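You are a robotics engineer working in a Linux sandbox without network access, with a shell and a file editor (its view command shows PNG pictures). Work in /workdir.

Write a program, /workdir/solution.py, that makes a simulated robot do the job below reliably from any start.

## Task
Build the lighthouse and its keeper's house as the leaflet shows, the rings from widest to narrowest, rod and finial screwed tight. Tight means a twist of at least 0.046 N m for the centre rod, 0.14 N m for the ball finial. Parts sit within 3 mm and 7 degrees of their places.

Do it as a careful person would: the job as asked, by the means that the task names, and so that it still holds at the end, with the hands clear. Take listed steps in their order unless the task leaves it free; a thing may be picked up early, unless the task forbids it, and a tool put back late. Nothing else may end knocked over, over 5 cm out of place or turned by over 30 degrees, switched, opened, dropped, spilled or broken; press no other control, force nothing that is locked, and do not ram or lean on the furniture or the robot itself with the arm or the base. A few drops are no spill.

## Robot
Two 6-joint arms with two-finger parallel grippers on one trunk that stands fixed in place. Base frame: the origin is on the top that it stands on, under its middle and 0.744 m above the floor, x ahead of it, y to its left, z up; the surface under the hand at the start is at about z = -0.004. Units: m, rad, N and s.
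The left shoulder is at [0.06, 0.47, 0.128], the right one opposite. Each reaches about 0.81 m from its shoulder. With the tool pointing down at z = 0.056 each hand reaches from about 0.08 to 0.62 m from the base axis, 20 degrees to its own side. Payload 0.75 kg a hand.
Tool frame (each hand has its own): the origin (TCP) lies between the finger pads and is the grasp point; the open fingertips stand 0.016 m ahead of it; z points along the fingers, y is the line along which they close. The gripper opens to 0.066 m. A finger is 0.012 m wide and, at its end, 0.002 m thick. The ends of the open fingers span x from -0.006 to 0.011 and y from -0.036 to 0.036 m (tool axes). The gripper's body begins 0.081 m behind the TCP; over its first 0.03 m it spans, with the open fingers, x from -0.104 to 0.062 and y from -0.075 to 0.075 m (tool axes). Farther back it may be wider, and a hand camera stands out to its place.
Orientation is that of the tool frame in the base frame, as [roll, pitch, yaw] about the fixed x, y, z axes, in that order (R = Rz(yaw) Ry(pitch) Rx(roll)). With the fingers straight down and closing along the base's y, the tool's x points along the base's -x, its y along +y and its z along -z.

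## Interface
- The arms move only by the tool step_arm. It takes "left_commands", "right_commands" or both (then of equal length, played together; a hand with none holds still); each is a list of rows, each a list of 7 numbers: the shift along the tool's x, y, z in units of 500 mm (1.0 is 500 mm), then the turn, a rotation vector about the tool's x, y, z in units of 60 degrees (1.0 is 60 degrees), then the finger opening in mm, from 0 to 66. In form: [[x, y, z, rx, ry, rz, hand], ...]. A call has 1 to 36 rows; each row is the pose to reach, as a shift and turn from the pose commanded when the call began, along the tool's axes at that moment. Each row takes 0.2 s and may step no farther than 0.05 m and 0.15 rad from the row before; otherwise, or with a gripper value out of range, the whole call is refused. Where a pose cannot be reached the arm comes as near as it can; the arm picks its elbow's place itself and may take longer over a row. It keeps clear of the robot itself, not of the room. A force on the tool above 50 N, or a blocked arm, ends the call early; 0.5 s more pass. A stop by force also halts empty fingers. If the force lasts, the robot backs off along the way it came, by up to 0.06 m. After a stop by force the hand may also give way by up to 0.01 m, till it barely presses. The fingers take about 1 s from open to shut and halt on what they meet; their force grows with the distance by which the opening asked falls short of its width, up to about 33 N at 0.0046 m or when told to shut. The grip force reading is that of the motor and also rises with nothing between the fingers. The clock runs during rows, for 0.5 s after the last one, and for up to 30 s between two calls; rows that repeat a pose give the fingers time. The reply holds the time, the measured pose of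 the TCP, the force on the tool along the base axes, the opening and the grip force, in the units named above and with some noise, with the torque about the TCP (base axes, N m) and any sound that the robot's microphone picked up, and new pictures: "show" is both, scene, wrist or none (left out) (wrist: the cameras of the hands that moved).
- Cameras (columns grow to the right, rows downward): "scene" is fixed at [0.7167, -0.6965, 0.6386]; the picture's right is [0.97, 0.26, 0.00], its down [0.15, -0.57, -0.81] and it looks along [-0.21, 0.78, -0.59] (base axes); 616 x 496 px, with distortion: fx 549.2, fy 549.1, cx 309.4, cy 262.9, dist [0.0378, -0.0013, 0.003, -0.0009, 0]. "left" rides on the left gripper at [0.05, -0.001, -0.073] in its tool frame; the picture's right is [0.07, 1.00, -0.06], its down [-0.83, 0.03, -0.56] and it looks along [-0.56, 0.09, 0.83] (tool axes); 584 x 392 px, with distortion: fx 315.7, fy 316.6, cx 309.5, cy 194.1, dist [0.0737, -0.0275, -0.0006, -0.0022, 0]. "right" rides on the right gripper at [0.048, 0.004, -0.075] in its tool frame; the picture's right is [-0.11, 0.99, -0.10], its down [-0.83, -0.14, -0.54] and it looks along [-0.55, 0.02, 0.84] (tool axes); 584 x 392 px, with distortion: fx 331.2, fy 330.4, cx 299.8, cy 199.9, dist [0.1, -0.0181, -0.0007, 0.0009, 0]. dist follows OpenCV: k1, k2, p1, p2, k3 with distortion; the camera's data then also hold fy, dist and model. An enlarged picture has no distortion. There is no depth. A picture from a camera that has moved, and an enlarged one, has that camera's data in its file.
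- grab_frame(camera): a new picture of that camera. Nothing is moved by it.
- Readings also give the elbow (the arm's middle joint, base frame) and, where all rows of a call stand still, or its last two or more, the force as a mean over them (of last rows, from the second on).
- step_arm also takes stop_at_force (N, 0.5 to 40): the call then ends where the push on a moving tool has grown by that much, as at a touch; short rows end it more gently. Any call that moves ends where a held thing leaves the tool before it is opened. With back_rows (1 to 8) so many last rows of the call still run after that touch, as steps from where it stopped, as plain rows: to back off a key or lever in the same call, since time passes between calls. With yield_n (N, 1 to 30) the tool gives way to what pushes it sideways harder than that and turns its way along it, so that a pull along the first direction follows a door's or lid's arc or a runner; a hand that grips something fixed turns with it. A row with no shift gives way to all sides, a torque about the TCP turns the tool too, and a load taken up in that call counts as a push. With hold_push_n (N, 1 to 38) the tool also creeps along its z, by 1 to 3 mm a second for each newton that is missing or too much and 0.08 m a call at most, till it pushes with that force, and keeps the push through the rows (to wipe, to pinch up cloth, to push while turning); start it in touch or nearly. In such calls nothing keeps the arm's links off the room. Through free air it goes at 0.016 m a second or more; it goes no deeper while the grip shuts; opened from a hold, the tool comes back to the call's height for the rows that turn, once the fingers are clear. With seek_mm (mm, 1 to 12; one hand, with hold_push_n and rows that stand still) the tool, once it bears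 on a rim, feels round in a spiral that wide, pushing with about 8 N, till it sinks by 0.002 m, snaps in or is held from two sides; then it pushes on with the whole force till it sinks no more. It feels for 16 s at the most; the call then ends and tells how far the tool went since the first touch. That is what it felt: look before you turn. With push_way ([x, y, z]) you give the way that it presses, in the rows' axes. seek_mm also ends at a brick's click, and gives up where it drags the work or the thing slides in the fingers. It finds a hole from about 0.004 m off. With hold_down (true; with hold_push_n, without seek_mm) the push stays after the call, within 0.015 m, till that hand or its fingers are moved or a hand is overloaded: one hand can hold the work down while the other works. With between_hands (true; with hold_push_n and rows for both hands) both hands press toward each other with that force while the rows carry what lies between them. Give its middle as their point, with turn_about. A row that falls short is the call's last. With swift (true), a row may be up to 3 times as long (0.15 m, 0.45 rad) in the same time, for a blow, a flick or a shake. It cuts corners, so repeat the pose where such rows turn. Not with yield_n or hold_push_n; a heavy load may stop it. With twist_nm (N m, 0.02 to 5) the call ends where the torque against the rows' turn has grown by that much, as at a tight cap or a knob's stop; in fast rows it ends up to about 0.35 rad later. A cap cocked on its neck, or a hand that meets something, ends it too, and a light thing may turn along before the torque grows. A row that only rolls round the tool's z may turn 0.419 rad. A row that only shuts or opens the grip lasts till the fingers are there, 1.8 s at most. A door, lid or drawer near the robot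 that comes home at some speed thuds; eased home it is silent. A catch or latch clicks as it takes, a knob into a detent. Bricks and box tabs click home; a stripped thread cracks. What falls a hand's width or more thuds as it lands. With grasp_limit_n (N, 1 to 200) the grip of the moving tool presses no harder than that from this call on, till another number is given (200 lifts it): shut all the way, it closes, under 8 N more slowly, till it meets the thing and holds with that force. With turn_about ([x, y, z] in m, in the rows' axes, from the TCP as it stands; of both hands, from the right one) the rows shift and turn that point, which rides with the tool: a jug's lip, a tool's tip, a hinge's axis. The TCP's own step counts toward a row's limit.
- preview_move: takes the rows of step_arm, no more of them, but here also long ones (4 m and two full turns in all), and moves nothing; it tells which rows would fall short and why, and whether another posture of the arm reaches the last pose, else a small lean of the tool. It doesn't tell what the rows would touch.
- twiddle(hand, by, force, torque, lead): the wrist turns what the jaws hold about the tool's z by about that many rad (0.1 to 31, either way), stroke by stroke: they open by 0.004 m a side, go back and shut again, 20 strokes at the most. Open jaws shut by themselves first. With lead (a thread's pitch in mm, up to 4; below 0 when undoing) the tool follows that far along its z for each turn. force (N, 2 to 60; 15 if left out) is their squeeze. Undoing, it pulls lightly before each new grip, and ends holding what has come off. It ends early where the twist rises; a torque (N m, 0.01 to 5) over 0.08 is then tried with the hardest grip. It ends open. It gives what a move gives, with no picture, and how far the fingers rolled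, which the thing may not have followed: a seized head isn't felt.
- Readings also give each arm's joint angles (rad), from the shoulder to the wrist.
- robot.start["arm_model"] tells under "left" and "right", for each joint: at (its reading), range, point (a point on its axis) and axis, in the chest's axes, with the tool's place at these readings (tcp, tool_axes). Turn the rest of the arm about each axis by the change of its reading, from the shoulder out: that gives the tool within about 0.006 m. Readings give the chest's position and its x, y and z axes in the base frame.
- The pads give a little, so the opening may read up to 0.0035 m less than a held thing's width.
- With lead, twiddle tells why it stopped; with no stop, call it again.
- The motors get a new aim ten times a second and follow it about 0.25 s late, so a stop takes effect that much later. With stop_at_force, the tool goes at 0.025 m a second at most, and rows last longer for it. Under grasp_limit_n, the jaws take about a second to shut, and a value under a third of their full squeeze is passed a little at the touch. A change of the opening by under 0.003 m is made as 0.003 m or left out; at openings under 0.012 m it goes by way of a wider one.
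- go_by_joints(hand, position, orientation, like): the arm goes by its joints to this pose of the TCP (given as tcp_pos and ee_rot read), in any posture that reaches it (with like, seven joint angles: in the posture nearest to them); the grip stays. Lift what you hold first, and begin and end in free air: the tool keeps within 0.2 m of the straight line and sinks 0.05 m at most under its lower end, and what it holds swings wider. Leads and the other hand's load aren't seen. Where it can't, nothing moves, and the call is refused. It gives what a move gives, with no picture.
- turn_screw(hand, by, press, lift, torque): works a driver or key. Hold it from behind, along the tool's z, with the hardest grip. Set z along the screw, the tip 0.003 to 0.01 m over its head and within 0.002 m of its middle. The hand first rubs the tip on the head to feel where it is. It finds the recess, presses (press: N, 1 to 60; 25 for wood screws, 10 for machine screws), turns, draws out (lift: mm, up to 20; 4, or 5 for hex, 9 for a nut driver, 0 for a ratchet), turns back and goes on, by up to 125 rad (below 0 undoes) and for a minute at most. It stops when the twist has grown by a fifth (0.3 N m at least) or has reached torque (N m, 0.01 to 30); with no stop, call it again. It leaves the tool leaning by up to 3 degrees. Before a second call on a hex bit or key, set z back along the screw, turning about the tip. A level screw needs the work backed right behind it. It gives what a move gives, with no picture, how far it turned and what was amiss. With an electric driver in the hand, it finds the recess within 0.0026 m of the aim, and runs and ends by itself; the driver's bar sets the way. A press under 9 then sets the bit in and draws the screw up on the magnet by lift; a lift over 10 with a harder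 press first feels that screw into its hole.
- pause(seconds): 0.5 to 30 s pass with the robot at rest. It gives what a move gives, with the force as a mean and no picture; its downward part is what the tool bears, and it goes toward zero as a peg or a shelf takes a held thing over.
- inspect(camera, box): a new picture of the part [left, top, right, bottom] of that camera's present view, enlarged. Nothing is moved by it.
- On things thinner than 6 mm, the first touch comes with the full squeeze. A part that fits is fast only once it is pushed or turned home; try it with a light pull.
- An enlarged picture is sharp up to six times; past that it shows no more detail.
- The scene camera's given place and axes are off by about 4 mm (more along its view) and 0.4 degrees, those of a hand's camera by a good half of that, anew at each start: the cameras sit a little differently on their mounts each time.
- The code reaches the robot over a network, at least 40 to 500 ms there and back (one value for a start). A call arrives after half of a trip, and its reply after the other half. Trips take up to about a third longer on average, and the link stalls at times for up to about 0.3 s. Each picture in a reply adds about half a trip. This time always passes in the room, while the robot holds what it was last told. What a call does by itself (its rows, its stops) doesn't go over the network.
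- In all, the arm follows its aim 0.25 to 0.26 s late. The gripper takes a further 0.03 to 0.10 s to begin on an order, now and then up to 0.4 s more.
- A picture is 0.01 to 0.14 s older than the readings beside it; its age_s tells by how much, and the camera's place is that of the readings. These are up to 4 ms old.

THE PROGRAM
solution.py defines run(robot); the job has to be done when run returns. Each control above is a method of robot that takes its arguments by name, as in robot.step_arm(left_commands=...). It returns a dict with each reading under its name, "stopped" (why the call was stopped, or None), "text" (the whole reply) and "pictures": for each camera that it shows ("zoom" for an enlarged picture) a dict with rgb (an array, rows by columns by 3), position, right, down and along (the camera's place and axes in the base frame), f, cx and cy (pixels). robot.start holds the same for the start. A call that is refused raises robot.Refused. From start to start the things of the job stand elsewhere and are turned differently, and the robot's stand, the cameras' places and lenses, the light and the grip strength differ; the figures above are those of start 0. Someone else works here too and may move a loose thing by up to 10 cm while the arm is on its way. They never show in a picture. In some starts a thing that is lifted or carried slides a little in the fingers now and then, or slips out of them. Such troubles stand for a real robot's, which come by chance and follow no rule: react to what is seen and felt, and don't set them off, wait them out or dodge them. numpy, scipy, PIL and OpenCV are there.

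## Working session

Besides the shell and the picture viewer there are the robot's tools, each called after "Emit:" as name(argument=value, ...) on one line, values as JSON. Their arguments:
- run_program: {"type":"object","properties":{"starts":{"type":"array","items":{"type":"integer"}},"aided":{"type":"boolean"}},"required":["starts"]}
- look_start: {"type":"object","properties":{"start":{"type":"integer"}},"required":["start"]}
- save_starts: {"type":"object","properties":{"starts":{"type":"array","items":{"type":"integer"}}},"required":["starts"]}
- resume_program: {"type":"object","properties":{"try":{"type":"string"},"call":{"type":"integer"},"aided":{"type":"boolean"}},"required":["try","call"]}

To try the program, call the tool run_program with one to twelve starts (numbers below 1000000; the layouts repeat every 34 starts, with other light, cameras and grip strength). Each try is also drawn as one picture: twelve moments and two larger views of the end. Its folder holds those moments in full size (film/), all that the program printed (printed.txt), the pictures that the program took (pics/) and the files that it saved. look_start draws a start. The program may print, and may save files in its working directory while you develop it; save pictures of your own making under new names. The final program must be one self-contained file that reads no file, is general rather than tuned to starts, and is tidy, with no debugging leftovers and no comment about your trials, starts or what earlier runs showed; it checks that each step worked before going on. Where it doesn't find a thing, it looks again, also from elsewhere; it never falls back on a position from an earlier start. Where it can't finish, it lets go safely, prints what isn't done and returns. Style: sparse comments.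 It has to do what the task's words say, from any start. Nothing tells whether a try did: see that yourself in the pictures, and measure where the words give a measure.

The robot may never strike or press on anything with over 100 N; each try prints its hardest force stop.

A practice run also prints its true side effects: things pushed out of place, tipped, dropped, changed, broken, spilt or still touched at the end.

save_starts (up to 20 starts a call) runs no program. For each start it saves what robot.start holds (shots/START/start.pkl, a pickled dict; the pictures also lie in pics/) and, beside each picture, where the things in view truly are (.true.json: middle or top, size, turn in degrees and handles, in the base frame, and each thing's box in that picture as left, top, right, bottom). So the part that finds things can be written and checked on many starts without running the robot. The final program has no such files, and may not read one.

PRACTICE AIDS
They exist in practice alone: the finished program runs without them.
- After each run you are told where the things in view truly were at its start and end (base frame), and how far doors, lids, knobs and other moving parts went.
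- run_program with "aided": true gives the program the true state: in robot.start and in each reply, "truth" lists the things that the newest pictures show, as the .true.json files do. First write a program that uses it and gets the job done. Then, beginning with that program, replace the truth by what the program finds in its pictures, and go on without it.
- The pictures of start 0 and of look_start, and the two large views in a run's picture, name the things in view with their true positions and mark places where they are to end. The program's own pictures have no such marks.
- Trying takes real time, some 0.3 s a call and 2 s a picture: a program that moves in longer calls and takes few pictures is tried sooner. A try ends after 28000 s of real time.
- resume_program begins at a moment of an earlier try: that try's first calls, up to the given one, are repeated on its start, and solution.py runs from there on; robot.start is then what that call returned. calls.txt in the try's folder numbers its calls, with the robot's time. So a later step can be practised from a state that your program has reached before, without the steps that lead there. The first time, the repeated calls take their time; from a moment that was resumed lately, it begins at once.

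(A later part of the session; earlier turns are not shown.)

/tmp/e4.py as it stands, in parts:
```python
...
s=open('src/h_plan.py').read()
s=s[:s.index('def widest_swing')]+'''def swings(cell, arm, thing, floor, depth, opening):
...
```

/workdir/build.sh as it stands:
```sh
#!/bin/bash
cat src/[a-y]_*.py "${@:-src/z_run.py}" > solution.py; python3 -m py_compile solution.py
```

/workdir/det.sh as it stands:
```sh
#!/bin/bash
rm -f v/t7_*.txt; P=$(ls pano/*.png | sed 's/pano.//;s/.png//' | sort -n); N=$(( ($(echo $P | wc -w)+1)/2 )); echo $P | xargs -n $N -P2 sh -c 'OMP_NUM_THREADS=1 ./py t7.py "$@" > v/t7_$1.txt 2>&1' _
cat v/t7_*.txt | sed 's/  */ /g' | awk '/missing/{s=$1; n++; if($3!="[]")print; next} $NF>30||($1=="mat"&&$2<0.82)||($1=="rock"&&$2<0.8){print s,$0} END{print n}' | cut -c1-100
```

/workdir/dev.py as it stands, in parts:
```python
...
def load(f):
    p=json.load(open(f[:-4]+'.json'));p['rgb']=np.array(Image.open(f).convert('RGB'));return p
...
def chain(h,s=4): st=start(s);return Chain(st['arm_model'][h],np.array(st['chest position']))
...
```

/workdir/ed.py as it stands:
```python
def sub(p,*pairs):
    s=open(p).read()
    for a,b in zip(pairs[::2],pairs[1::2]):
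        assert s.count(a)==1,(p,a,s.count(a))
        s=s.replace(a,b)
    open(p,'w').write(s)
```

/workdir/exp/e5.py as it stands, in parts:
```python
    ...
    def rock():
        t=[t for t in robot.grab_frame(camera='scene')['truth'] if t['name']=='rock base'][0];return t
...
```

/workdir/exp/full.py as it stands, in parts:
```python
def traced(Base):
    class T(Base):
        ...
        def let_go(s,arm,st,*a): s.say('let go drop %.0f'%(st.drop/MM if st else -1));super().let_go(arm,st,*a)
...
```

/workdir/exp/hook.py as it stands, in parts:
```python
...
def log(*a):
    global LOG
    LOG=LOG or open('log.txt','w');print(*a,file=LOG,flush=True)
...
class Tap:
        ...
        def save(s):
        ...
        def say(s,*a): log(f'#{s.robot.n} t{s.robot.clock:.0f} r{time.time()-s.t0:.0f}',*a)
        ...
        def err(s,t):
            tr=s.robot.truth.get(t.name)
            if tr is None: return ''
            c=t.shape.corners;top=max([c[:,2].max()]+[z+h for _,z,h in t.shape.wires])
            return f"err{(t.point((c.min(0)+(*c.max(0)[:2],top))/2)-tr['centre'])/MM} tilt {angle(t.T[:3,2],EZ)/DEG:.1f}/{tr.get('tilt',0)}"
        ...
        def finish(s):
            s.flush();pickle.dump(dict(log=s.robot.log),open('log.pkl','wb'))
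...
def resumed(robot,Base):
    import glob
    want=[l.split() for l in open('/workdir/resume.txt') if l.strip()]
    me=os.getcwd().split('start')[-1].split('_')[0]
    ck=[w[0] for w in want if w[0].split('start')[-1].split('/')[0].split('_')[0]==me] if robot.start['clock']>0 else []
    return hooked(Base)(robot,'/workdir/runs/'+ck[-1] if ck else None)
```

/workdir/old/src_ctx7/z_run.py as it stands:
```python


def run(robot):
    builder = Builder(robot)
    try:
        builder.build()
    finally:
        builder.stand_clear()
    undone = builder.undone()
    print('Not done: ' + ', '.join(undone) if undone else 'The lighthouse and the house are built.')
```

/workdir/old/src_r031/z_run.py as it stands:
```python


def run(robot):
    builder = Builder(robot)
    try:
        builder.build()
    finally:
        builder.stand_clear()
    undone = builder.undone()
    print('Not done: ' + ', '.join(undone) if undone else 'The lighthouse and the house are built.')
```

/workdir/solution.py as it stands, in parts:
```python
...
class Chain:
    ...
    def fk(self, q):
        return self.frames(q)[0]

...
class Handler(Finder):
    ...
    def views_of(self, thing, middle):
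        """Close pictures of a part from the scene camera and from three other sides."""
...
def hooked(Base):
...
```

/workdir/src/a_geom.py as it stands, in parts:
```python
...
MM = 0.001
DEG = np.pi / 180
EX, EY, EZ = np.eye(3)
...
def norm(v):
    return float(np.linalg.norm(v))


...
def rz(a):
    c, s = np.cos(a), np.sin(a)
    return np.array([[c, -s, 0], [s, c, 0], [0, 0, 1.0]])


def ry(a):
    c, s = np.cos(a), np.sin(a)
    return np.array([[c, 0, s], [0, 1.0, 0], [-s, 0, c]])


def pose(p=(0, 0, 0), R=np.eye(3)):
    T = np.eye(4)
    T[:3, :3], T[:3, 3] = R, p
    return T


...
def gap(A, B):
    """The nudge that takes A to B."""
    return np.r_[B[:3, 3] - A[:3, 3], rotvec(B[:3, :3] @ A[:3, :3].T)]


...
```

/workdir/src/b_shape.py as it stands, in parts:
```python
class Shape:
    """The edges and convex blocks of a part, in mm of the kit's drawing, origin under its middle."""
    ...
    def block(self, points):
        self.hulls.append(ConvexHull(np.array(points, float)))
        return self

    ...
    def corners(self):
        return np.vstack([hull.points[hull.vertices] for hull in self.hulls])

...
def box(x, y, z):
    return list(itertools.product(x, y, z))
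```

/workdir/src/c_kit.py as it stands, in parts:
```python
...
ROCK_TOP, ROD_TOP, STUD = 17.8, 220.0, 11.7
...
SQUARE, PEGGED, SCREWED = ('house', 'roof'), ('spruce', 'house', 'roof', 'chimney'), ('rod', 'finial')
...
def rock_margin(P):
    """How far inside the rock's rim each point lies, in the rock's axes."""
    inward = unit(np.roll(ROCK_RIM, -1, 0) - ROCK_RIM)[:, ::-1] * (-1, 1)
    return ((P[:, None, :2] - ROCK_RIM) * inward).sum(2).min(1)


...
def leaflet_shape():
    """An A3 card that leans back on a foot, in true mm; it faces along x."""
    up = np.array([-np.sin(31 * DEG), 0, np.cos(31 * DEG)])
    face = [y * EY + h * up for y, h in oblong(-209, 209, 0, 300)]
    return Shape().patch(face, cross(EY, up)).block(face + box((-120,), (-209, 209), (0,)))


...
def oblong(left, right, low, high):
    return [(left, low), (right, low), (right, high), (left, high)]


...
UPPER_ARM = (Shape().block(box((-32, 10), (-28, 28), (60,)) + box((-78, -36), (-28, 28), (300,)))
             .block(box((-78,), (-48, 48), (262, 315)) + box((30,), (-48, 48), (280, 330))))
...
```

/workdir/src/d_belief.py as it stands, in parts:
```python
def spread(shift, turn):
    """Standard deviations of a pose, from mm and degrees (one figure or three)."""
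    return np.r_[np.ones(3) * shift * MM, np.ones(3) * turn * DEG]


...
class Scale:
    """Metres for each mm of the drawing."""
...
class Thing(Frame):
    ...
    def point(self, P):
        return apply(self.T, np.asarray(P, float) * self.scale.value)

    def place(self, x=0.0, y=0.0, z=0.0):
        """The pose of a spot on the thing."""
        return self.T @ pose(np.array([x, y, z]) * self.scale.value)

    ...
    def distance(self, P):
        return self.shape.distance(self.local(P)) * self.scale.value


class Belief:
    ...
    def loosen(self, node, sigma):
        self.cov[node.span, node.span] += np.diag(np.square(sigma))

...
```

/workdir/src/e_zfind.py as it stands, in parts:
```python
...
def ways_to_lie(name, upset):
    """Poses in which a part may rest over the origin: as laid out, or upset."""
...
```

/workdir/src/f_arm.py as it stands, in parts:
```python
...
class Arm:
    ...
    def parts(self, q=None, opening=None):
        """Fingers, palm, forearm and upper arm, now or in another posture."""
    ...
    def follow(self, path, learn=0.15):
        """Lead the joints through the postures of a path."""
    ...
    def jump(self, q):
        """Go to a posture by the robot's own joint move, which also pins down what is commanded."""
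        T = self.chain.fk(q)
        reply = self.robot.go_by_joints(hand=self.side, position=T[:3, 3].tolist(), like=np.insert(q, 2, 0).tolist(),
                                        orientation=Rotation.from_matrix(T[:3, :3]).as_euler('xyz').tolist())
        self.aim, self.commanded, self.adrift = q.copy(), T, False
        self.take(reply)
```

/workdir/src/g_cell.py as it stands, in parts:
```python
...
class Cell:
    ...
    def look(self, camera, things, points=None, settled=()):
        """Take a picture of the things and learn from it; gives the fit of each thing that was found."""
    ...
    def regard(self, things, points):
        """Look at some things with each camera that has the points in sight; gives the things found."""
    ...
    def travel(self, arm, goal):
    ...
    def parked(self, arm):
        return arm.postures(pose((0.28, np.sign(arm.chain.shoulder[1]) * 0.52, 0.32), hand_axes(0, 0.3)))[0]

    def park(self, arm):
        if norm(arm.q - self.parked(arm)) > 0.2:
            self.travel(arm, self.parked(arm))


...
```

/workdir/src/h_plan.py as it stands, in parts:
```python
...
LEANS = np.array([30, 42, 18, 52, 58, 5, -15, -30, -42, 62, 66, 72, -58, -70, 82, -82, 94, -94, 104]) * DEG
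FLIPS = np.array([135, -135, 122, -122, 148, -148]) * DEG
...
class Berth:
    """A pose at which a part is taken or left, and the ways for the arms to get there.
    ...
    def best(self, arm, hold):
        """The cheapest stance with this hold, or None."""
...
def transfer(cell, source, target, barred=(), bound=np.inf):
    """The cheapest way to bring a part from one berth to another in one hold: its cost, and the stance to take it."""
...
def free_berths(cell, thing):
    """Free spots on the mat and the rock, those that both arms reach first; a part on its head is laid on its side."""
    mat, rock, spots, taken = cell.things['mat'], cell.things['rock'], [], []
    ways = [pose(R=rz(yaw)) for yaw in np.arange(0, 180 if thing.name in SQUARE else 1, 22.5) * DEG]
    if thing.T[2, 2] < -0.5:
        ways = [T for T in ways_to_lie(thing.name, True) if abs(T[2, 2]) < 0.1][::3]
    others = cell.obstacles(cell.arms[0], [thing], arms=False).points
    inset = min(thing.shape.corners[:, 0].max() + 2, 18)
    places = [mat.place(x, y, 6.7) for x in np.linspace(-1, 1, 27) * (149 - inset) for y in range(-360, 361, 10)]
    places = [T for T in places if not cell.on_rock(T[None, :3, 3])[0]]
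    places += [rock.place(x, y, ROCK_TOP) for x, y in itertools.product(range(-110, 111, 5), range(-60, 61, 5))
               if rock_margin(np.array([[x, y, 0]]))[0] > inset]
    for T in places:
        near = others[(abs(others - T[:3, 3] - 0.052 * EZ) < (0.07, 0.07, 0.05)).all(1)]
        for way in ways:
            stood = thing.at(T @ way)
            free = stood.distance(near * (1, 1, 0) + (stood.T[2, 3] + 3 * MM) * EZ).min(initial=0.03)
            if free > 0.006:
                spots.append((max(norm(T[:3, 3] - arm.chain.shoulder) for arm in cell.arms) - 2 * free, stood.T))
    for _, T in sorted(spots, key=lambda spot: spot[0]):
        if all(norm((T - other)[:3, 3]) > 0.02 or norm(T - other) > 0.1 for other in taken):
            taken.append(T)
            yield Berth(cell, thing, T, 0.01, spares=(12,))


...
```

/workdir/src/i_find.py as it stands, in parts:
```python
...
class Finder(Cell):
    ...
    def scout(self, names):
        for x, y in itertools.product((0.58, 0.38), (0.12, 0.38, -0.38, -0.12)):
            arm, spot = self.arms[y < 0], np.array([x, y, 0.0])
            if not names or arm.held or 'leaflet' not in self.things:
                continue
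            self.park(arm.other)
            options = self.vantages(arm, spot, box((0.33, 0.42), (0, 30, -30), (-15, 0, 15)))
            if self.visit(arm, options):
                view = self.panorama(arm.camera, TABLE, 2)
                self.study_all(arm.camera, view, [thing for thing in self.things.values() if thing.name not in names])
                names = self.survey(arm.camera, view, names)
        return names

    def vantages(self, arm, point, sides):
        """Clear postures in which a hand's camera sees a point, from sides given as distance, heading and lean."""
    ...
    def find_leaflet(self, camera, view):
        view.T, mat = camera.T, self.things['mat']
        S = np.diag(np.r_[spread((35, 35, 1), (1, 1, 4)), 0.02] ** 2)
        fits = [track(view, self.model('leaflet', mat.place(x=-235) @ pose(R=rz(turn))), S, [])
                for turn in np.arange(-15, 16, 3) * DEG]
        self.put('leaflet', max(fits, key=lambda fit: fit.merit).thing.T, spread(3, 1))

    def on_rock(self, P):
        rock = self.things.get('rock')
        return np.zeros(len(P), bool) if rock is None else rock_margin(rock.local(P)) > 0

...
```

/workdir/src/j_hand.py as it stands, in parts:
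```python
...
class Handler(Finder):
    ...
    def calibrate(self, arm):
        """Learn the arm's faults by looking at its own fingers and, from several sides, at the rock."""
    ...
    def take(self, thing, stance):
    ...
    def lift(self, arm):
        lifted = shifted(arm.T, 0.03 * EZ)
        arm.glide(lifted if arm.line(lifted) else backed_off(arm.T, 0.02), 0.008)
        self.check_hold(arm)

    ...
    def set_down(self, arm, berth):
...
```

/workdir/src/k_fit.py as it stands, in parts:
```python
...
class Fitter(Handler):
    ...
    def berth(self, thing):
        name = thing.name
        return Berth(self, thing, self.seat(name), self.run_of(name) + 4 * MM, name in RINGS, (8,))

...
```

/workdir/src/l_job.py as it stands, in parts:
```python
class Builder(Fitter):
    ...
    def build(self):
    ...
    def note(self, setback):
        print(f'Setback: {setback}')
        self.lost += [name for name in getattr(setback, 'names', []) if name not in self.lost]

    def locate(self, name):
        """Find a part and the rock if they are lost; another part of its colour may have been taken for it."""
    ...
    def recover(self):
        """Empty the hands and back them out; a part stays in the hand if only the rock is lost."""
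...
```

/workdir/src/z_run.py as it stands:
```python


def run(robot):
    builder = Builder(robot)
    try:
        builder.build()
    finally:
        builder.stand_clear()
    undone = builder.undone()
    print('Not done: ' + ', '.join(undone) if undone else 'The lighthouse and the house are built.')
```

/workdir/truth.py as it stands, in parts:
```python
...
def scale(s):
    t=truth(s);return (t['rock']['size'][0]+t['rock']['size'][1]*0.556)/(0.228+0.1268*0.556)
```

```bash
cd /workdir && python3 - <<'E'
import ed
ed.sub('src/c_kit.py',"np.array([-np.sin(31 * DEG), 0, np.cos(31 * DEG)])","np.array([-np.sin(31.6 * DEG), 0, np.cos(31.6 * DEG)])",
"oblong(-209, 209, 0, 300)","oblong(-210, 210, 0, 302)","(-209, 209), (0,)","(-210, 210), (0,)")
ed.sub('src/i_find.py',".thing.T, spread(3, 1))",".thing.T, spread((8, 8, 4), 1.5))")
ed.sub('src/j_hand.py',"""        self.park(arm.other)
        for q in self.vantages(arm, rock.T""","""        self.park(arm.other)
        self.look(self.scene, [self.things['leaflet']])
        for q in self.vantages(arm, rock.T""")
E
cat > exp/e22.py <<'E'
HULL=Shape().block(box((-15,15),(-48,48),(0,))+box((-70,),(-40,40),(272,312))+box((17,),(-40,40),(290,322)))
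BAR=Shape().block(box((-22,-2),(-20,20),(60,))+box((-68,-48),(-20,20),(290,)))
def poke(c,side):
    a=c.arms[1];lf=c.things['leaflet'];T0=lf.T;P=lf.point(lf.shape.skin);corner=min(lf.point(lf.shape.corners[:4]),key=lambda p:norm(p-a.chain.shoulder))
    def G(q): u=a.parts(q)[3];return [round(Thing('h',S,u.T,Scale(MM)).distance(P).min()/MM) for S in (HULL,UPPER_ARM,BAR)]
    w=np.arctan2(*(corner-a.chain.shoulder)[1::-1])
    q=np.array([w,0,0.7,0,0.6,0]) if not side else np.array([w-.7,.75,0.1,0,.6,0]);d=np.array([0,.04,-.04,0,0,0]) if not side else np.array([.04,0,0,0,0,0])
    c.travel(a,q)
    while G(q+d)[0]>15: q=q+d
    for k in range(14):
        a.follow([q,q,q]);c.belief.loosen(lf,spread((5,5,3),2));c.look(c.scene,[lf])
        c.say('poke',G(a.q),a.force,gap(T0,lf.T)/spread(1,1))
        q=q+d
        if G(q)[2]<3 or norm(gap(T0,lf.T)/spread(8,3))>1: break
def hop(c,t,berths):
    src=Berth(c,t,t.T);best=(np.inf,None,None)
    for b in berths:
        cost,st=transfer(c,src,b,bound=best[0])
        if st: best=(cost,st,b)
    c.say('HOP',best[0],best[2].T[:3,3]/MM,best[2].T[:3,2]);c.take(t,best[1]);c.lift(best[1].arm);c.set_down(best[1].arm,best[2])
    c.robot.pause(seconds=3);c.regard([t],t.point(t.shape.corners));c.say('AT',c.err(t),(t.T-best[2].T)[:3,3]/MM);c.save()
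def run(robot):
    global LEANS
    c=resumed(robot,traced(Builder));me=int(os.getcwd().split('start')[-1])
    try:
        for a in c.arms: a.jump(a.q-[0,.35,0,0,0,0])
        for a in c.arms: a.jump(c.parked(a))
        c.locate('spruce')
        while c.raw: c.calibrate(c.raw.pop())
        c.save()
        if me in(111,145): c.park(c.arms[0]);poke(c,me==111)
        else:
            n={158:'chimney',156:'ring 1',159:'ring 6',160:'cap',161:'gallery',162:'roof',164:'glazing'}[me];t=c.things[n];T=t.T
            try:
              if n!='chimney':
                t.value=t.value@pose(R=ry(np.pi));B=list(itertools.islice(free_berths(c,t),150));t.value=t.value@pose(R=ry(np.pi))
                hop(c,t,B)
                top=max([t.shape.corners[:,2].max()]+[z+h for _,z,h in t.shape.wires])
                F=pose(top*c.scale.value*EZ,ry(np.pi)) if n!='roof' else ways_to_lie(n,True)[-1]
                B=[Berth(c,t,b.T@F,.01,spares=(12,)) for b in itertools.islice(free_berths(c,t),300) if not c.on_rock(b.T[None,:3,3])[0]]
                L=LEANS;LEANS=FLIPS
                try: hop(c,t,B)
                finally: LEANS=L
            except Setback as e: c.note(e);c.recover()
            c.say('RECOVER');c.lost=[n];c.barred=[(None,np.eye(4))];c.todo=[n]
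            home=Berth(c,t,c.things['rock'].place(25,0,ROCK_TOP) if n!='roof' else T,.01,spares=(12,));c.berth=lambda t:Berth(c,t,home.T,.01,spares=(12,))
            class Done(Exception): pass
            def fit(arm): c.set_down(arm,c.berth(t));c.say('UPRIGHT',c.err(t));raise Done
            c.fit=fit;c.save=lambda:0
            try: c.build()
            except Done: pass
            del c.fit,c.save,c.berth
    except Exception: log(traceback.format_exc())
    c.finish();c.save()
E
./build.sh exp/hook.py exp/e22.py; python3 -c "import solution"; (./det.sh > v/det.txt 2>&1 &)
```

```text
(no output)
```

Emit:
run_program(starts=[111,145,156,158,159,160,161,162], aided=true)

```text
start 111: the program crashed; ended at 0 s after 0 calls; force stops 0; side effects: none; picture: runs/032_start111/film.png
truly, at the start (base frame, m): rock base middle [0.439, -0.007, 0.013], turned 84.0 degrees; tower ring middle [0.669, -0.22, 0.008], turned -179.0 degrees; tower ring middle [0.448, -0.182, 0.01], turned -20.0 degrees; tower ring middle [0.429, 0.152, 0.01], turned 10.0 degrees; tower ring middle [0.537, -0.288, 0.01], turned 48.0 degrees; tower ring middle [0.513, 0.26, 0.01], turned 39.0 degrees; tower ring middle [0.623, 0.073, 0.01], turned -115.0 degrees; tower ring middle [0.543, 0.105, 0.01], turned 125.0 degrees; gallery middle [0.391, -0.25, 0.007], turned -103.0 degrees; beacon lens middle [0.617, 0.271, 0.008], turned 164.0 degrees; lamp glazing middle [0.323, 0.245, 0.01], turned -37.0 degrees; tower roof middle [0.565, -0.369, 0.007], turned 45.0 degrees; keeper house middle [0.371, 0.315, 0.018], turned -113.0 degrees; house roof middle [0.458, -0.37, 0.012], turned -16.0 degrees; chimney middle [0.463, 0.378, 0.008], turned -72.0 degrees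; toy spruce middle [0.493, -0.445, 0.028], turned -169.0 degrees
truly, at the end (base frame, m): rock base middle [0.439, -0.007, 0.013], turned 84.0 degrees; tower ring middle [0.669, -0.22, 0.008], turned -179.0 degrees; tower ring middle [0.448, -0.182, 0.01], turned -20.0 degrees; tower ring middle [0.429, 0.152, 0.01], turned 10.0 degrees; tower ring middle [0.537, -0.288, 0.01], turned 48.0 degrees; tower ring middle [0.513, 0.26, 0.01], turned 39.0 degrees; tower ring middle [0.623, 0.073, 0.01], turned -115.0 degrees; tower ring middle [0.543, 0.105, 0.01], turned 125.0 degrees; gallery middle [0.391, -0.25, 0.007], turned -103.0 degrees; beacon lens middle [0.617, 0.271, 0.008], turned 164.0 degrees; lamp glazing middle [0.323, 0.245, 0.01], turned -37.0 degrees; tower roof middle [0.565, -0.369, 0.007], turned 45.0 degrees; keeper house middle [0.371, 0.315, 0.018], turned -113.0 degrees; house roof middle [0.458, -0.37, 0.012], turned -16.0 degrees; chimney middle [0.463, 0.378, 0.008], turned -72.0 degrees; toy spruce middle [0.493, -0.445, 0.028], turned -169.0 degrees
Traceback (most recent call last):
  File "solution.py", line 2340, in run
    c=resumed(robot,traced(Builder));me=int(os.getcwd().split('start')[-1])
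                    ^^^^^^
NameError: name 'traced' is not defined. Did you mean: 'track'?

start 145: the program crashed; ended at 0 s after 0 calls; force stops 0; side effects: none; picture: runs/032_start145/film.png
truly, at the start (base frame, m): rock base middle [0.439, -0.007, 0.013], turned 84.0 degrees; tower ring middle [0.669, -0.22, 0.008], turned -179.0 degrees; tower ring middle [0.448, -0.182, 0.01], turned -20.0 degrees; tower ring middle [0.429, 0.152, 0.01], turned 10.0 degrees; tower ring middle [0.537, -0.288, 0.01], turned 48.0 degrees; tower ring middle [0.513, 0.26, 0.01], turned 39.0 degrees; tower ring middle [0.623, 0.073, 0.01], turned -115.0 degrees; tower ring middle [0.543, 0.105, 0.01], turned 125.0 degrees; gallery middle [0.391, -0.25, 0.007], turned -103.0 degrees; beacon lens middle [0.617, 0.271, 0.008], turned 164.0 degrees; lamp glazing middle [0.323, 0.245, 0.01], turned -37.0 degrees; tower roof middle [0.565, -0.369, 0.007], turned 45.0 degrees; keeper house middle [0.371, 0.315, 0.018], turned -113.0 degrees; house roof middle [0.458, -0.37, 0.012], turned -16.0 degrees; chimney middle [0.463, 0.378, 0.008], turned -72.0 degrees; toy spruce middle [0.493, -0.445, 0.028], turned -169.0 degrees
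truly, at the end (base frame, m): rock base middle [0.439, -0.007, 0.013], turned 84.0 degrees; tower ring middle [0.669, -0.22, 0.008], turned -179.0 degrees; tower ring middle [0.448, -0.182, 0.01], turned -20.0 degrees; tower ring middle [0.429, 0.152, 0.01], turned 10.0 degrees; tower ring middle [0.537, -0.288, 0.01], turned 48.0 degrees; tower ring middle [0.513, 0.26, 0.01], turned 39.0 degrees; tower ring middle [0.623, 0.073, 0.01], turned -115.0 degrees; tower ring middle [0.543, 0.105, 0.01], turned 125.0 degrees; gallery middle [0.391, -0.25, 0.007], turned -103.0 degrees; beacon lens middle [0.617, 0.271, 0.008], turned 164.0 degrees; lamp glazing middle [0.323, 0.245, 0.01], turned -37.0 degrees; tower roof middle [0.565, -0.369, 0.007], turned 45.0 degrees; keeper house middle [0.371, 0.315, 0.018], turned -113.0 degrees; house roof middle [0.458, -0.37, 0.012], turned -16.0 degrees; chimney middle [0.463, 0.378, 0.008], turned -72.0 degrees; toy spruce middle [0.493, -0.445, 0.028], turned -169.0 degrees
Traceback (most recent call last):
  File "solution.py", line 2340, in run
    c=resumed(robot,traced(Builder));me=int(os.getcwd().split('start')[-1])
                    ^^^^^^
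NameError: name 'traced' is not defined. Did you mean: 'track'?

start 156: the program crashed; ended at 0 s after 0 calls; force stops 0; side effects: none; picture: runs/032_start156/film.png
truly, at the start (base frame, m): rock base middle [0.405, -0.079, 0.013], turned 92.0 degrees; tower ring middle [0.479, -0.355, 0.01], turned 60.0 degrees; tower ring middle [0.383, -0.364, 0.01], turned -55.0 degrees; tower ring middle [0.278, -0.353, 0.005], turned -119.0 degrees; tower ring middle [0.412, 0.131, 0.01], turned -94.0 degrees; tower ring middle [0.601, -0.275, 0.01], turned -43.0 degrees; tower ring middle [0.506, 0.294, 0.01], turned -99.0 degrees; tower ring middle [0.558, -0.46, 0.01], turned 73.0 degrees; gallery middle [0.388, -0.267, 0.007], turned -60.0 degrees; beacon lens middle [0.594, -0.087, 0.009], turned 20.0 degrees; lamp glazing middle [0.272, 0.186, 0.007], turned -37.0 degrees; tower roof middle [0.598, -0.166, 0.007], turned -138.0 degrees; keeper house middle [0.353, 0.235, 0.018], turned -100.0 degrees; house roof middle [0.35, 0.133, 0.013], turned 97.0 degrees; chimney middle [0.426, 0.288, 0.009], turned -159.0 degrees; toy spruce middle [0.548, -0.321, 0.027], turned -165.0 degrees
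truly, at the end (base frame, m): rock base middle [0.405, -0.079, 0.013], turned 92.0 degrees; tower ring middle [0.479, -0.355, 0.01], turned 60.0 degrees; tower ring middle [0.383, -0.364, 0.01], turned -55.0 degrees; tower ring middle [0.278, -0.353, 0.005], turned -119.0 degrees; tower ring middle [0.412, 0.131, 0.01], turned -94.0 degrees; tower ring middle [0.601, -0.275, 0.01], turned -43.0 degrees; tower ring middle [0.506, 0.294, 0.01], turned -99.0 degrees; tower ring middle [0.558, -0.46, 0.01], turned 73.0 degrees; gallery middle [0.388, -0.267, 0.007], turned -60.0 degrees; beacon lens middle [0.594, -0.087, 0.009], turned 20.0 degrees; lamp glazing middle [0.272, 0.186, 0.007], turned -37.0 degrees; tower roof middle [0.598, -0.166, 0.007], turned -138.0 degrees; keeper house middle [0.353, 0.235, 0.018], turned -100.0 degrees; house roof middle [0.35, 0.133, 0.013], turned 97.0 degrees; chimney middle [0.426, 0.288, 0.009], turned -159.0 degrees; toy spruce middle [0.548, -0.321, 0.027], turned -165.0 degrees
Traceback (most recent call last):
  File "solution.py", line 2340, in run
    c=resumed(robot,traced(Builder));me=int(os.getcwd().split('start')[-1])
                    ^^^^^^
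NameError: name 'traced' is not defined. Did you mean: 'track'?

start 158: the program crashed; ended at 0 s after 0 calls; force stops 0; side effects: none; picture: runs/032_start158/film.png
truly, at the start (base frame, m): rock base middle [0.461, -0.049, 0.018], turned 71.0 degrees; tower ring middle [0.645, -0.148, 0.015], turned 84.0 degrees; tower ring middle [0.433, -0.226, 0.015], turned -59.0 degrees; tower ring middle [0.416, -0.306, 0.015], turned 70.0 degrees; tower ring middle [0.64, -0.04, 0.015], turned -152.0 degrees; tower ring middle [0.438, -0.452, 0.015], turned 35.0 degrees; tower ring middle [0.344, -0.411, 0.015], turned -51.0 degrees; tower ring middle [0.445, 0.274, 0.015], turned -39.0 degrees; gallery middle [0.454, 0.125, 0.012], turned 21.0 degrees; beacon lens middle [0.466, 0.334, 0.014], turned -180.0 degrees; lamp glazing middle [0.549, 0.218, 0.018], turned -140.0 degrees; tower roof middle [0.658, 0.243, 0.012], turned 28.0 degrees; keeper house middle [0.391, 0.237, 0.023], turned -104.0 degrees; house roof middle [0.32, -0.308, 0.016], turned -55.0 degrees; chimney middle [0.387, 0.393, 0.005], turned -176.0 degrees; toy spruce middle [0.528, -0.394, 0.033], turned 49.0 degrees
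truly, at the end (base frame, m): rock base middle [0.461, -0.049, 0.018], turned 71.0 degrees; tower ring middle [0.645, -0.148, 0.015], turned 84.0 degrees; tower ring middle [0.433, -0.226, 0.015], turned -59.0 degrees; tower ring middle [0.416, -0.306, 0.015], turned 70.0 degrees; tower ring middle [0.64, -0.04, 0.015], turned -152.0 degrees; tower ring middle [0.438, -0.452, 0.015], turned 35.0 degrees; tower ring middle [0.344, -0.411, 0.015], turned -51.0 degrees; tower ring middle [0.445, 0.274, 0.015], turned -39.0 degrees; gallery middle [0.454, 0.125, 0.012], turned 21.0 degrees; beacon lens middle [0.466, 0.334, 0.014], turned -180.0 degrees; lamp glazing middle [0.549, 0.218, 0.018], turned -140.0 degrees; tower roof middle [0.658, 0.243, 0.012], turned 28.0 degrees; keeper house middle [0.391, 0.237, 0.023], turned -104.0 degrees; house roof middle [0.32, -0.308, 0.016], turned -55.0 degrees; chimney middle [0.387, 0.393, 0.005], turned -176.0 degrees; toy spruce middle [0.528, -0.394, 0.033], turned 49.0 degrees
Traceback (most recent call last):
  File "solution.py", line 2340, in run
    c=resumed(robot,traced(Builder));me=int(os.getcwd().split('start')[-1])
                    ^^^^^^
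NameError: name 'traced' is not defined. Did you mean: 'track'?

start 159: the program crashed; ended at 0 s after 0 calls; force stops 0; side effects: none; picture: runs/032_start159/film.png
truly, at the start (base frame, m): rock base middle [0.4, -0.112, 0.014], turned 68.0 degrees; tower ring middle [0.535, -0.431, 0.011], turned -14.0 degrees; tower ring middle [0.388, 0.04, 0.011], turned 164.0 degrees; tower ring middle [0.226, -0.373, 0.005], turned -25.0 degrees; tower ring middle [0.409, -0.37, 0.011], turned -148.0 degrees; tower ring middle [0.526, 0.055, 0.011], turned -69.0 degrees; tower ring middle [0.335, -0.558, 0.005], turned -96.0 degrees; tower ring middle [0.408, 0.205, 0.011], turned 57.0 degrees; gallery middle [0.333, -0.353, 0.008], turned -115.0 degrees; beacon lens middle [0.588, -0.059, 0.01], turned 128.0 degrees; lamp glazing middle [0.508, 0.236, 0.014], turned -30.0 degrees; tower roof middle [0.558, -0.307, 0.008], turned -9.0 degrees; keeper house middle [0.31, 0.2, 0.013], turned 34.0 degrees; house roof middle [0.308, -0.478, 0.014], turned -60.0 degrees; chimney middle [0.593, 0.114, 0.01], turned -105.0 degrees; toy spruce middle [0.494, -0.499, 0.029], turned 136.0 degrees
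truly, at the end (base frame, m): rock base middle [0.4, -0.112, 0.014], turned 68.0 degrees; tower ring middle [0.535, -0.431, 0.011], turned -14.0 degrees; tower ring middle [0.388, 0.04, 0.011], turned 164.0 degrees; tower ring middle [0.226, -0.373, 0.005], turned -25.0 degrees; tower ring middle [0.409, -0.37, 0.011], turned -148.0 degrees; tower ring middle [0.526, 0.055, 0.011], turned -69.0 degrees; tower ring middle [0.335, -0.558, 0.005], turned -96.0 degrees; tower ring middle [0.408, 0.205, 0.011], turned 57.0 degrees; gallery middle [0.333, -0.353, 0.008], turned -115.0 degrees; beacon lens middle [0.588, -0.059, 0.01], turned 128.0 degrees; lamp glazing middle [0.508, 0.236, 0.014], turned -30.0 degrees; tower roof middle [0.558, -0.307, 0.008], turned -9.0 degrees; keeper house middle [0.31, 0.2, 0.013], turned 34.0 degrees; house roof middle [0.308, -0.478, 0.014], turned -60.0 degrees; chimney middle [0.593, 0.114, 0.01], turned -105.0 degrees; toy spruce middle [0.494, -0.499, 0.029], turned 136.0 degrees
Traceback (most recent call last):
  File "solution.py", line 2340, in run
    c=resumed(robot,traced(Builder));me=int(os.getcwd().split('start')[-1])
                    ^^^^^^
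NameError: name 'traced' is not defined. Did you mean: 'track'?

start 160: the program crashed; ended at 0 s after 0 calls; force stops 0; side effects: none; picture: runs/032_start160/film.png
truly, at the start (base frame, m): rock base middle [0.421, -0.006, 0.019], turned 93.0 degrees; tower ring middle [0.57, -0.415, 0.016], turned -173.0 degrees; tower ring middle [0.284, 0.262, 0.014], turned -82.0 degrees; tower ring middle [0.358, -0.372, 0.01], turned 30.0 degrees; tower ring middle [0.633, -0.052, 0.016], turned -60.0 degrees; tower ring middle [0.553, 0.252, 0.016], turned 120.0 degrees; tower ring middle [0.536, 0.358, 0.016], turned 140.0 degrees; tower ring middle [0.664, -0.225, 0.016], turned 157.0 degrees; gallery middle [0.413, -0.215, 0.013], turned -94.0 degrees; beacon lens middle [0.494, 0.112, 0.014], turned 174.0 degrees; lamp glazing middle [0.333, 0.175, 0.019], turned -129.0 degrees; tower roof middle [0.435, -0.423, 0.013], turned 9.0 degrees; keeper house middle [0.333, 0.318, 0.024], turned 178.0 degrees; house roof middle [0.424, -0.304, 0.018], turned -19.0 degrees; chimney middle [0.332, 0.373, 0.014], turned -71.0 degrees; toy spruce middle [0.648, -0.337, 0.034], turned -8.0 degrees
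truly, at the end (base frame, m): rock base middle [0.421, -0.006, 0.019], turned 93.0 degrees; tower ring middle [0.57, -0.415, 0.016], turned -173.0 degrees; tower ring middle [0.284, 0.262, 0.014], turned -82.0 degrees; tower ring middle [0.358, -0.372, 0.01], turned 30.0 degrees; tower ring middle [0.633, -0.052, 0.016], turned -60.0 degrees; tower ring middle [0.553, 0.252, 0.016], turned 120.0 degrees; tower ring middle [0.536, 0.358, 0.016], turned 140.0 degrees; tower ring middle [0.664, -0.225, 0.016], turned 157.0 degrees; gallery middle [0.413, -0.215, 0.013], turned -94.0 degrees; beacon lens middle [0.494, 0.112, 0.014], turned 174.0 degrees; lamp glazing middle [0.333, 0.175, 0.019], turned -129.0 degrees; tower roof middle [0.435, -0.423, 0.013], turned 9.0 degrees; keeper house middle [0.333, 0.318, 0.024], turned 178.0 degrees; house roof middle [0.424, -0.304, 0.018], turned -19.0 degrees; chimney middle [0.332, 0.373, 0.014], turned -71.0 degrees; toy spruce middle [0.648, -0.337, 0.034], turned -8.0 degrees
Traceback (most recent call last):
  File "solution.py", line 2340, in run
    c=resumed(robot,traced(Builder));me=int(os.getcwd().split('start')[-1])
                    ^^^^^^
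NameError: name 'traced' is not defined. Did you mean: 'track'?

start 161: the program crashed; ended at 0 s after 0 calls; force stops 0; side effects: none; picture: runs/032_start161/film.png
truly, at the start (base frame, m): rock base middle [0.419, 0.063, 0.019], turned 99.0 degrees; tower ring middle [0.408, -0.38, 0.014], turned 78.0 degrees; tower ring middle [0.285, 0.343, 0.01], turned -136.0 degrees; tower ring middle [0.351, -0.217, 0.014], turned -65.0 degrees; tower ring middle [0.511, 0.4, 0.016], turned 96.0 degrees; tower ring middle [0.52, -0.099, 0.016], turned 50.0 degrees; tower ring middle [0.65, -0.094, 0.015], turned 99.0 degrees; tower ring middle [0.37, 0.223, 0.016], turned 110.0 degrees; gallery middle [0.383, -0.106, 0.013], turned 107.0 degrees; beacon lens middle [0.599, 0.129, 0.015], turned 42.0 degrees; lamp glazing middle [0.55, 0.329, 0.019], turned -139.0 degrees; tower roof middle [0.547, -0.342, 0.013], turned 106.0 degrees; keeper house middle [0.419, 0.286, 0.024], turned 4.0 degrees; house roof middle [0.397, -0.29, 0.019], turned 47.0 degrees; chimney middle [0.374, 0.426, 0.015], turned 1.0 degrees; toy spruce middle [0.569, -0.272, 0.034], turned -97.0 degrees
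truly, at the end (base frame, m): rock base middle [0.419, 0.063, 0.019], turned 99.0 degrees; tower ring middle [0.408, -0.38, 0.014], turned 78.0 degrees; tower ring middle [0.285, 0.343, 0.01], turned -136.0 degrees; tower ring middle [0.351, -0.217, 0.014], turned -65.0 degrees; tower ring middle [0.511, 0.4, 0.016], turned 96.0 degrees; tower ring middle [0.52, -0.099, 0.016], turned 50.0 degrees; tower ring middle [0.65, -0.094, 0.015], turned 99.0 degrees; tower ring middle [0.37, 0.223, 0.016], turned 110.0 degrees; gallery middle [0.383, -0.106, 0.013], turned 107.0 degrees; beacon lens middle [0.599, 0.129, 0.015], turned 42.0 degrees; lamp glazing middle [0.55, 0.329, 0.019], turned -139.0 degrees; tower roof middle [0.547, -0.342, 0.013], turned 106.0 degrees; keeper house middle [0.419, 0.286, 0.024], turned 4.0 degrees; house roof middle [0.397, -0.29, 0.019], turned 47.0 degrees; chimney middle [0.374, 0.426, 0.015], turned 1.0 degrees; toy spruce middle [0.569, -0.272, 0.034], turned -97.0 degrees
Traceback (most recent call last):
  File "solution.py", line 2340, in run
    c=resumed(robot,traced(Builder));me=int(os.getcwd().split('start')[-1])
                    ^^^^^^
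NameError: name 'traced' is not defined. Did you mean: 'track'?

start 162: the program crashed; ended at 0 s after 0 calls; force stops 0; side effects: none; picture: runs/032_start162/film.png
truly, at the start (base frame, m): rock base middle [0.458, -0.048, 0.015], turned 85.0 degrees; tower ring middle [0.425, -0.292, 0.012], turned 101.0 degrees; tower ring middle [0.588, 0.201, 0.012], turned 170.0 degrees; tower ring middle [0.654, -0.147, 0.012], turned -74.0 degrees; tower ring middle [0.396, 0.101, 0.012], turned -53.0 degrees; tower ring middle [0.463, -0.48, 0.012], turned 69.0 degrees; tower ring middle [0.638, -0.343, 0.012], turned 34.0 degrees; tower ring middle [0.54, 0.269, 0.012], turned -131.0 degrees; gallery middle [0.339, -0.324, 0.003], turned -166.0 degrees; beacon lens middle [0.524, 0.124, 0.01], turned -104.0 degrees; lamp glazing middle [0.388, 0.178, 0.015], turned -113.0 degrees; tower roof middle [0.598, -0.268, 0.009], turned -23.0 degrees; keeper house middle [0.375, 0.299, 0.02], turned 34.0 degrees; house roof middle [0.422, -0.398, 0.014], turned 81.0 degrees; chimney middle [0.533, 0.356, 0.004], turned 117.0 degrees; toy spruce middle [0.519, -0.313, 0.029], turned 49.0 degrees
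truly, at the end (base frame, m): rock base middle [0.458, -0.048, 0.015], turned 85.0 degrees; tower ring middle [0.425, -0.292, 0.012], turned 101.0 degrees; tower ring middle [0.588, 0.201, 0.012], turned 170.0 degrees; tower ring middle [0.654, -0.147, 0.012], turned -74.0 degrees; tower ring middle [0.396, 0.101, 0.012], turned -53.0 degrees; tower ring middle [0.463, -0.48, 0.012], turned 69.0 degrees; tower ring middle [0.638, -0.343, 0.012], turned 34.0 degrees; tower ring middle [0.54, 0.269, 0.012], turned -131.0 degrees; gallery middle [0.339, -0.324, 0.003], turned -166.0 degrees; beacon lens middle [0.524, 0.124, 0.01], turned -104.0 degrees; lamp glazing middle [0.388, 0.178, 0.015], turned -113.0 degrees; tower roof middle [0.598, -0.268, 0.009], turned -23.0 degrees; keeper house middle [0.375, 0.299, 0.02], turned 34.0 degrees; house roof middle [0.422, -0.398, 0.014], turned 81.0 degrees; chimney middle [0.533, 0.356, 0.004], turned 117.0 degrees; toy spruce middle [0.519, -0.313, 0.029], turned 49.0 degrees
Traceback (most recent call last):
  File "solution.py", line 2340, in run
    c=resumed(robot,traced(Builder));me=int(os.getcwd().split('start')[-1])
                    ^^^^^^
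NameError: name 'traced' is not defined. Did you mean: 'track'?
```

```bash
cd /workdir; ./build.sh exp/hook.py exp/full.py exp/e22.py; cat t13.py; python3 -m pyflakes solution.py 2>&1 | head -5
```

```text
from dev import *
# dry run of new code paths against a stub robot
c=before('027_start114',900);R=readings('027_start114')
class Stub:
    Refused=KeyError
    def step_arm(s,**k):
        r=dict(R[min(R)],stopped=None,text='')
        for a in c.arms:
            q=a.q;w=a.width
            if a.side+'_commands' in k:
                row=k[a.side+'_commands'][-1];T=a.commanded@pose(np.array(row[:3])*.5,rot(np.array(row[3:6])*60*DEG))
                q=min(a.chain.ik(T),key=lambda p:norm(wrap(p-a.q)));q=q-a.band(q).mean(0);w=max(row[6],21)
            T=a.chain.fk(q);r.update({a.side+'_tcp_pos':T[:3,3],a.side+'_ee_rot':Rotation.from_matrix(T[:3,:3]).as_euler('xyz'),a.side+'_joint angles':np.insert(q,2,0),a.side+'_width':w*MM,a.side+'_finger_force':10})
        return r
    def go_by_joints(s,**k): return s.step_arm()
    def inspect(s,camera,box): return dict(pictures=dict(zoom=dict(rgb=np.zeros((392,584,3)),f=600,cx=300,cy=200)))
c.robot=c.arms[0].robot=c.arms[1].robot=Stub();t=c.things['finial'];t0=time.time()
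try: c.examine(t)
except Lost as e: print(e,time.time()-t0)
Arm.bear_down=lambda s,f:None;import types;c.look=lambda cam,things,P=None,s=():{t:types.SimpleNamespace(merit=1,count=99) for t in things}
c.belief.hang(t,c.things['rod'],spread(1,1),c.seat('finial',0.003));t0=time.time()
try: c.screw(t)
except Setback as e: print(e)
print(time.time()-t0,c.offset(t))
python3.13: No module named pyflakes
```

```bash
cd /workdir && cat > dry.py <<'E'
# dry.py RUN_startN CALL : runs solution.py's (dev build) run() on a stub robot with perfect sight from that checkpoint
import sys,os,glob,pickle
run_,n_=sys.argv[1],int(sys.argv[2]);os.makedirs('/tmp/dry/'+run_,exist_ok=True);os.chdir('/tmp/dry/'+run_)
exec(compile(open('/workdir/solution.py').read(),'/workdir/solution.py','exec'))
f_=max([f for f in glob.glob(f'/workdir/runs/{run_}/ck*.pkl') if int(f.split('/ck')[-1][:-4])<=n_],key=lambda f:int(f.split('/ck')[-1][:-4]))
R0=pickle.load(open(f'/workdir/runs/{run_}/log.pkl','rb'))['log'][0][2]
class Stub:
    Refused=ZeroDivisionError;start={'clock':0}
    def reply(s,Q):
        r=dict(R0,stopped=None,text='')
        for a in c_.arms:
            q,w=Q.get(a,(a.q,a.width));T=a.chain.fk(q)
            r.update({a.side+'_tcp_pos':T[:3,3],a.side+'_ee_rot':Rotation.from_matrix(T[:3,:3]).as_euler('xyz'),a.side+'_joint angles':np.insert(q,2,0),a.side+'_width':w*MM,a.side+'_finger_force':10})
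        return r
    def step_arm(s,**k):
        Q={}
        for a in c_.arms:
            if a.side+'_commands' in k:
                row=k[a.side+'_commands'][-1];f=sys._getframe();w=row[6];q=None
                while f:
                    if f.f_code.co_name=='follow' and q is None: q=f.f_locals['path'][-1]
                    if f.f_code.co_name=='take' and 'stance' in f.f_locals: s.w=f.f_locals['stance'].width-1
                    f=f.f_back
                Q[a]=(a.q if q is None else q,w or getattr(s,'w',20))
        return s.reply(Q)
    def go_by_joints(s,hand,like,**k): return s.reply({a:(np.delete(like,2),a.width) for a in c_.arms if a.side==hand})
    def pause(s,**k): return s.reply({})
    def inspect(s,camera,box): return dict(pictures=dict(zoom=dict(rgb=np.zeros((392,584,3)),f=600,cx=300,cy=200)))
def resumed(robot,Base):
    global c_
    class Blind(hooked(Base)):
        def look(s,cam,things,P=None,st=()): return {t:types.SimpleNamespace(merit=1,count=99) for t in things}
        def search(s,names): return []
        def examine(s,t): s.views_of(t,t.point(t.shape.corners.mean(0)))
        def study_all(s,*a): return []
    c_=Blind(robot,f_);return c_
run(Stub());print(''.join(l[:150] for l in open('log.txt') if not l.startswith('    ') or 'File' in l)[-int(os.environ.get('N',1500)):])
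E
python3 dry.py 031_start145 100; python3 dry.py 026_start111 100; python3 dry.py 031_start156 100; cat v/det.txt
```

```text
#77 t1 r0 poke [16, 44, 56] [-0.9 -1.9 -0.6] [0. 0. 0. 0. 0. 0.]
#78 t1 r0 poke [9, 37, 50] [-0.9 -1.9 -0.6] [0. 0. 0. 0. 0. 0.]
#79 t1 r0 poke [1, 30, 43] [-0.9 -1.9 -0.6] [0. 0. 0. 0. 0. 0.]
#80 t1 r0 poke [-6, 23, 36] [-0.9 -1.9 -0.6] [0. 0. 0. 0. 0. 0.]
#81 t1 r0 poke [-13, 16, 28] [-0.9 -1.9 -0.6] [0. 0. 0. 0. 0. 0.]
#82 t1 r0 poke [-21, 9, 21] [-0.9 -1.9 -0.6] [0. 0. 0. 0. 0. 0.]
#83 t1 r0 poke [-28, 1, 14] [-0.9 -1.9 -0.6] [0. 0. 0. 0. 0. 0.]
#84 t1 r0 poke [-32, -6, 7] [-0.9 -1.9 -0.6] [0. 0. 0. 0. 0. 0.]

Traceback (most recent call last):
  File "/workdir/solution.py", line 2388, in run
  File "/workdir/solution.py", line 2365, in poke
  File "/workdir/solution.py", line 1243, in travel
  File "/workdir/solution.py", line 1206, in clear_way
  File "/workdir/solution.py", line 1201, in obstacles
AttributeError: 'Arm' object has no attribute 'other'


Traceback (most recent call last):
  File "/workdir/solution.py", line 2385, in run
  File "/workdir/solution.py", line 2165, in locate
KeyError: 'spruce'
```

```bash
cd /workdir && sed -i 's/poke(c,me==111)/poke(c,me==111 or "SIDE" in os.environ)/' exp/e22.py && ./build.sh exp/hook.py exp/full.py exp/e22.py; SIDE=1 python3 dry.py 031_start145 100; python3 dry.py 031_start156 150;  python3 dry.py 031_start162 150; cat v/det.txt
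```

```text
#77 t1 r0 poke [17, 33, 41] [-0.9 -1.9 -0.6] [0. 0. 0. 0. 0. 0.]
#78 t1 r0 poke [12, 29, 39] [-0.9 -1.9 -0.6] [0. 0. 0. 0. 0. 0.]
#79 t1 r0 poke [8, 26, 35] [-0.9 -1.9 -0.6] [0. 0. 0. 0. 0. 0.]
#80 t1 r0 poke [5, 22, 30] [-0.9 -1.9 -0.6] [0. 0. 0. 0. 0. 0.]
#81 t1 r0 poke [0, 16, 28] [-0.9 -1.9 -0.6] [0. 0. 0. 0. 0. 0.]
#82 t1 r1 poke [-5, 17, 25] [-0.9 -1.9 -0.6] [0. 0. 0. 0. 0. 0.]
#83 t1 r1 poke [-8, 12, 20] [-0.9 -1.9 -0.6] [0. 0. 0. 0. 0. 0.]
#84 t1 r1 poke [-9, 6, 14] [-0.9 -1.9 -0.6] [0. 0. 0. 0. 0. 0.]
#85 t1 r1 poke [-15, 2, 15] [-0.9 -1.9 -0.6] [0. 0. 0. 0. 0. 0.]
#86 t1 r1 poke [-20, 1, 11] [-0.9 -1.9 -0.6] [0. 0. 0. 0. 0. 0.]
#87 t1 r1 poke [-24, -2, 6] [-0.9 -1.9 -0.6] [0. 0. 0. 0. 0. 0.]

#113 t1 r41 HOP 1.4981321064740865 [447.6 -34.4  46.6] [-1.  -0.1 -0. ]
#113 t1 r41 pick right lean 42 cost 0.7
#117 t1 r41 width 53.3/54.3 sq 10 [-0.  0.  0.  0.  0.  0.]
#124 t1 r42 let go drop 0
#127 t1 r42 AT err[-42.8 320.   26.6] tilt 90.0/0 [ -0.   0. -10.]
Traceback (most recent call last):
  File "/workdir/solution.py", line 2399, in run
  File "/workdir/solution.py", line 2377, in hop
AttributeError: 'NoneType' object has no attribute 'T'


#149 t1 r24 HOP 4.546768991985692 [411.6 -10.3  45.6] [ 0.6 -0.8 -0. ]
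#149 t1 r24 pick right lean 42 cost 0.8
#153 t1 r24 width 48.5/49.5 sq 10 [ 0.  0.  0. -0. -0.  0.]
#160 t1 r24 let go drop 0
#163 t1 r24 AT err[ -1.3 376.6  21.6] tilt 90.1/0 [ -0.   0. -10.]
Traceback (most recent call last):
  File "/workdir/solution.py", line 2399, in run
  File "/workdir/solution.py", line 2377, in hop
AttributeError: 'NoneType' object has no attribute 'T'
```

```bash
cd /workdir && python3 - <<'E'
import ed
ed.sub('dry.py',"        def study_all","""        def let_go(s,arm,st,base,T,sg):
            f=sys._getframe(1);super().let_go(arm,st,base,f.f_locals['berth'].T if f.f_code.co_name=='set_down' else T,sg)
        def study_all""")
ed.sub('src/h_plan.py','''    ways = [pose(R=rz(yaw)) for yaw in np.arange(0, 180 if thing.name in SQUARE else 1, 22.5) * DEG]
    if thing.T[2, 2] < -0.5:
        ways = [T for T in ways_to_lie(thing.name, True) if abs(T[2, 2]) < 0.1][::3]
''','',
'''    places += [rock.place(x, y, ROCK_TOP) for x, y in itertools.product(range(-110, 111, 5), range(-60, 61, 5))
               if rock_margin(np.array([[x, y, 0]]))[0] > inset]
''','''    if thing.T[2, 2] < -0.5:
        ways = [T for T in ways_to_lie(thing.name, True) if abs(T[2, 2]) < 0.1][::3]
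    else:
        ways = [pose(R=rz(yaw)) for yaw in np.arange(0, 180 if thing.name in SQUARE else 1, 22.5) * DEG]
        places += [rock.place(x, y, ROCK_TOP) for x, y in itertools.product(range(-110, 111, 5), range(-60, 61, 5))
                   if rock_margin(np.array([[x, y, 0]]))[0] > inset]
''')
E
./build.sh exp/hook.py exp/full.py exp/e22.py; python3 dry.py 031_start156 150 | grep -v -E 'width|let go';  python3 dry.py 031_start162 150| grep -v -E 'width|let go'; cat v/det.txt
```

```text
#113 t1 r83 HOP 1.767583690491306 [488.3 -19.4  30.1] [ 0. -1. -0.]
#113 t1 r83 pick right lean 42 cost 0.7
#127 t1 r83 AT err[  9.5 324.2  20.1] tilt 90.0/0 [-0. -0.  0.]
#127 t1 r109 HOP 1.563177537648467 [436.7 225.7  24.8] [-0.  0. -1.]
#127 t1 r109 pick left lean 135 cost 0.9
#142 t1 r109 AT err[-42.3 580.7   3.4] tilt 180.0/0 [-0.  0.  0.]
#142 t1 r109 RECOVER
#142 t1 r109 STEP ring 1
#150 t1 r125 pick left lean 135 cost 0.7
#164 t1 r131 pick right lean 52 cost 1.0
#178 t1 r132 UPRIGHT err[-79.7 294.1  20.1] tilt 0.0/0

#149 t1 r22 HOP 4.673091244536377 [384.3  68.7  28.4] [ 0. -1.  0.]
#149 t1 r22 pick right lean 52 cost 0.9
#163 t1 r23 AT err[-37.3 452.4  14.4] tilt 90.0/0 [-0. -0.  0.]
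Traceback (most recent call last):
  File "/workdir/solution.py", line 2400, in run
  File "/workdir/solution.py", line 2378, in hop
AttributeError: 'NoneType' object has no attribute 'T'
```

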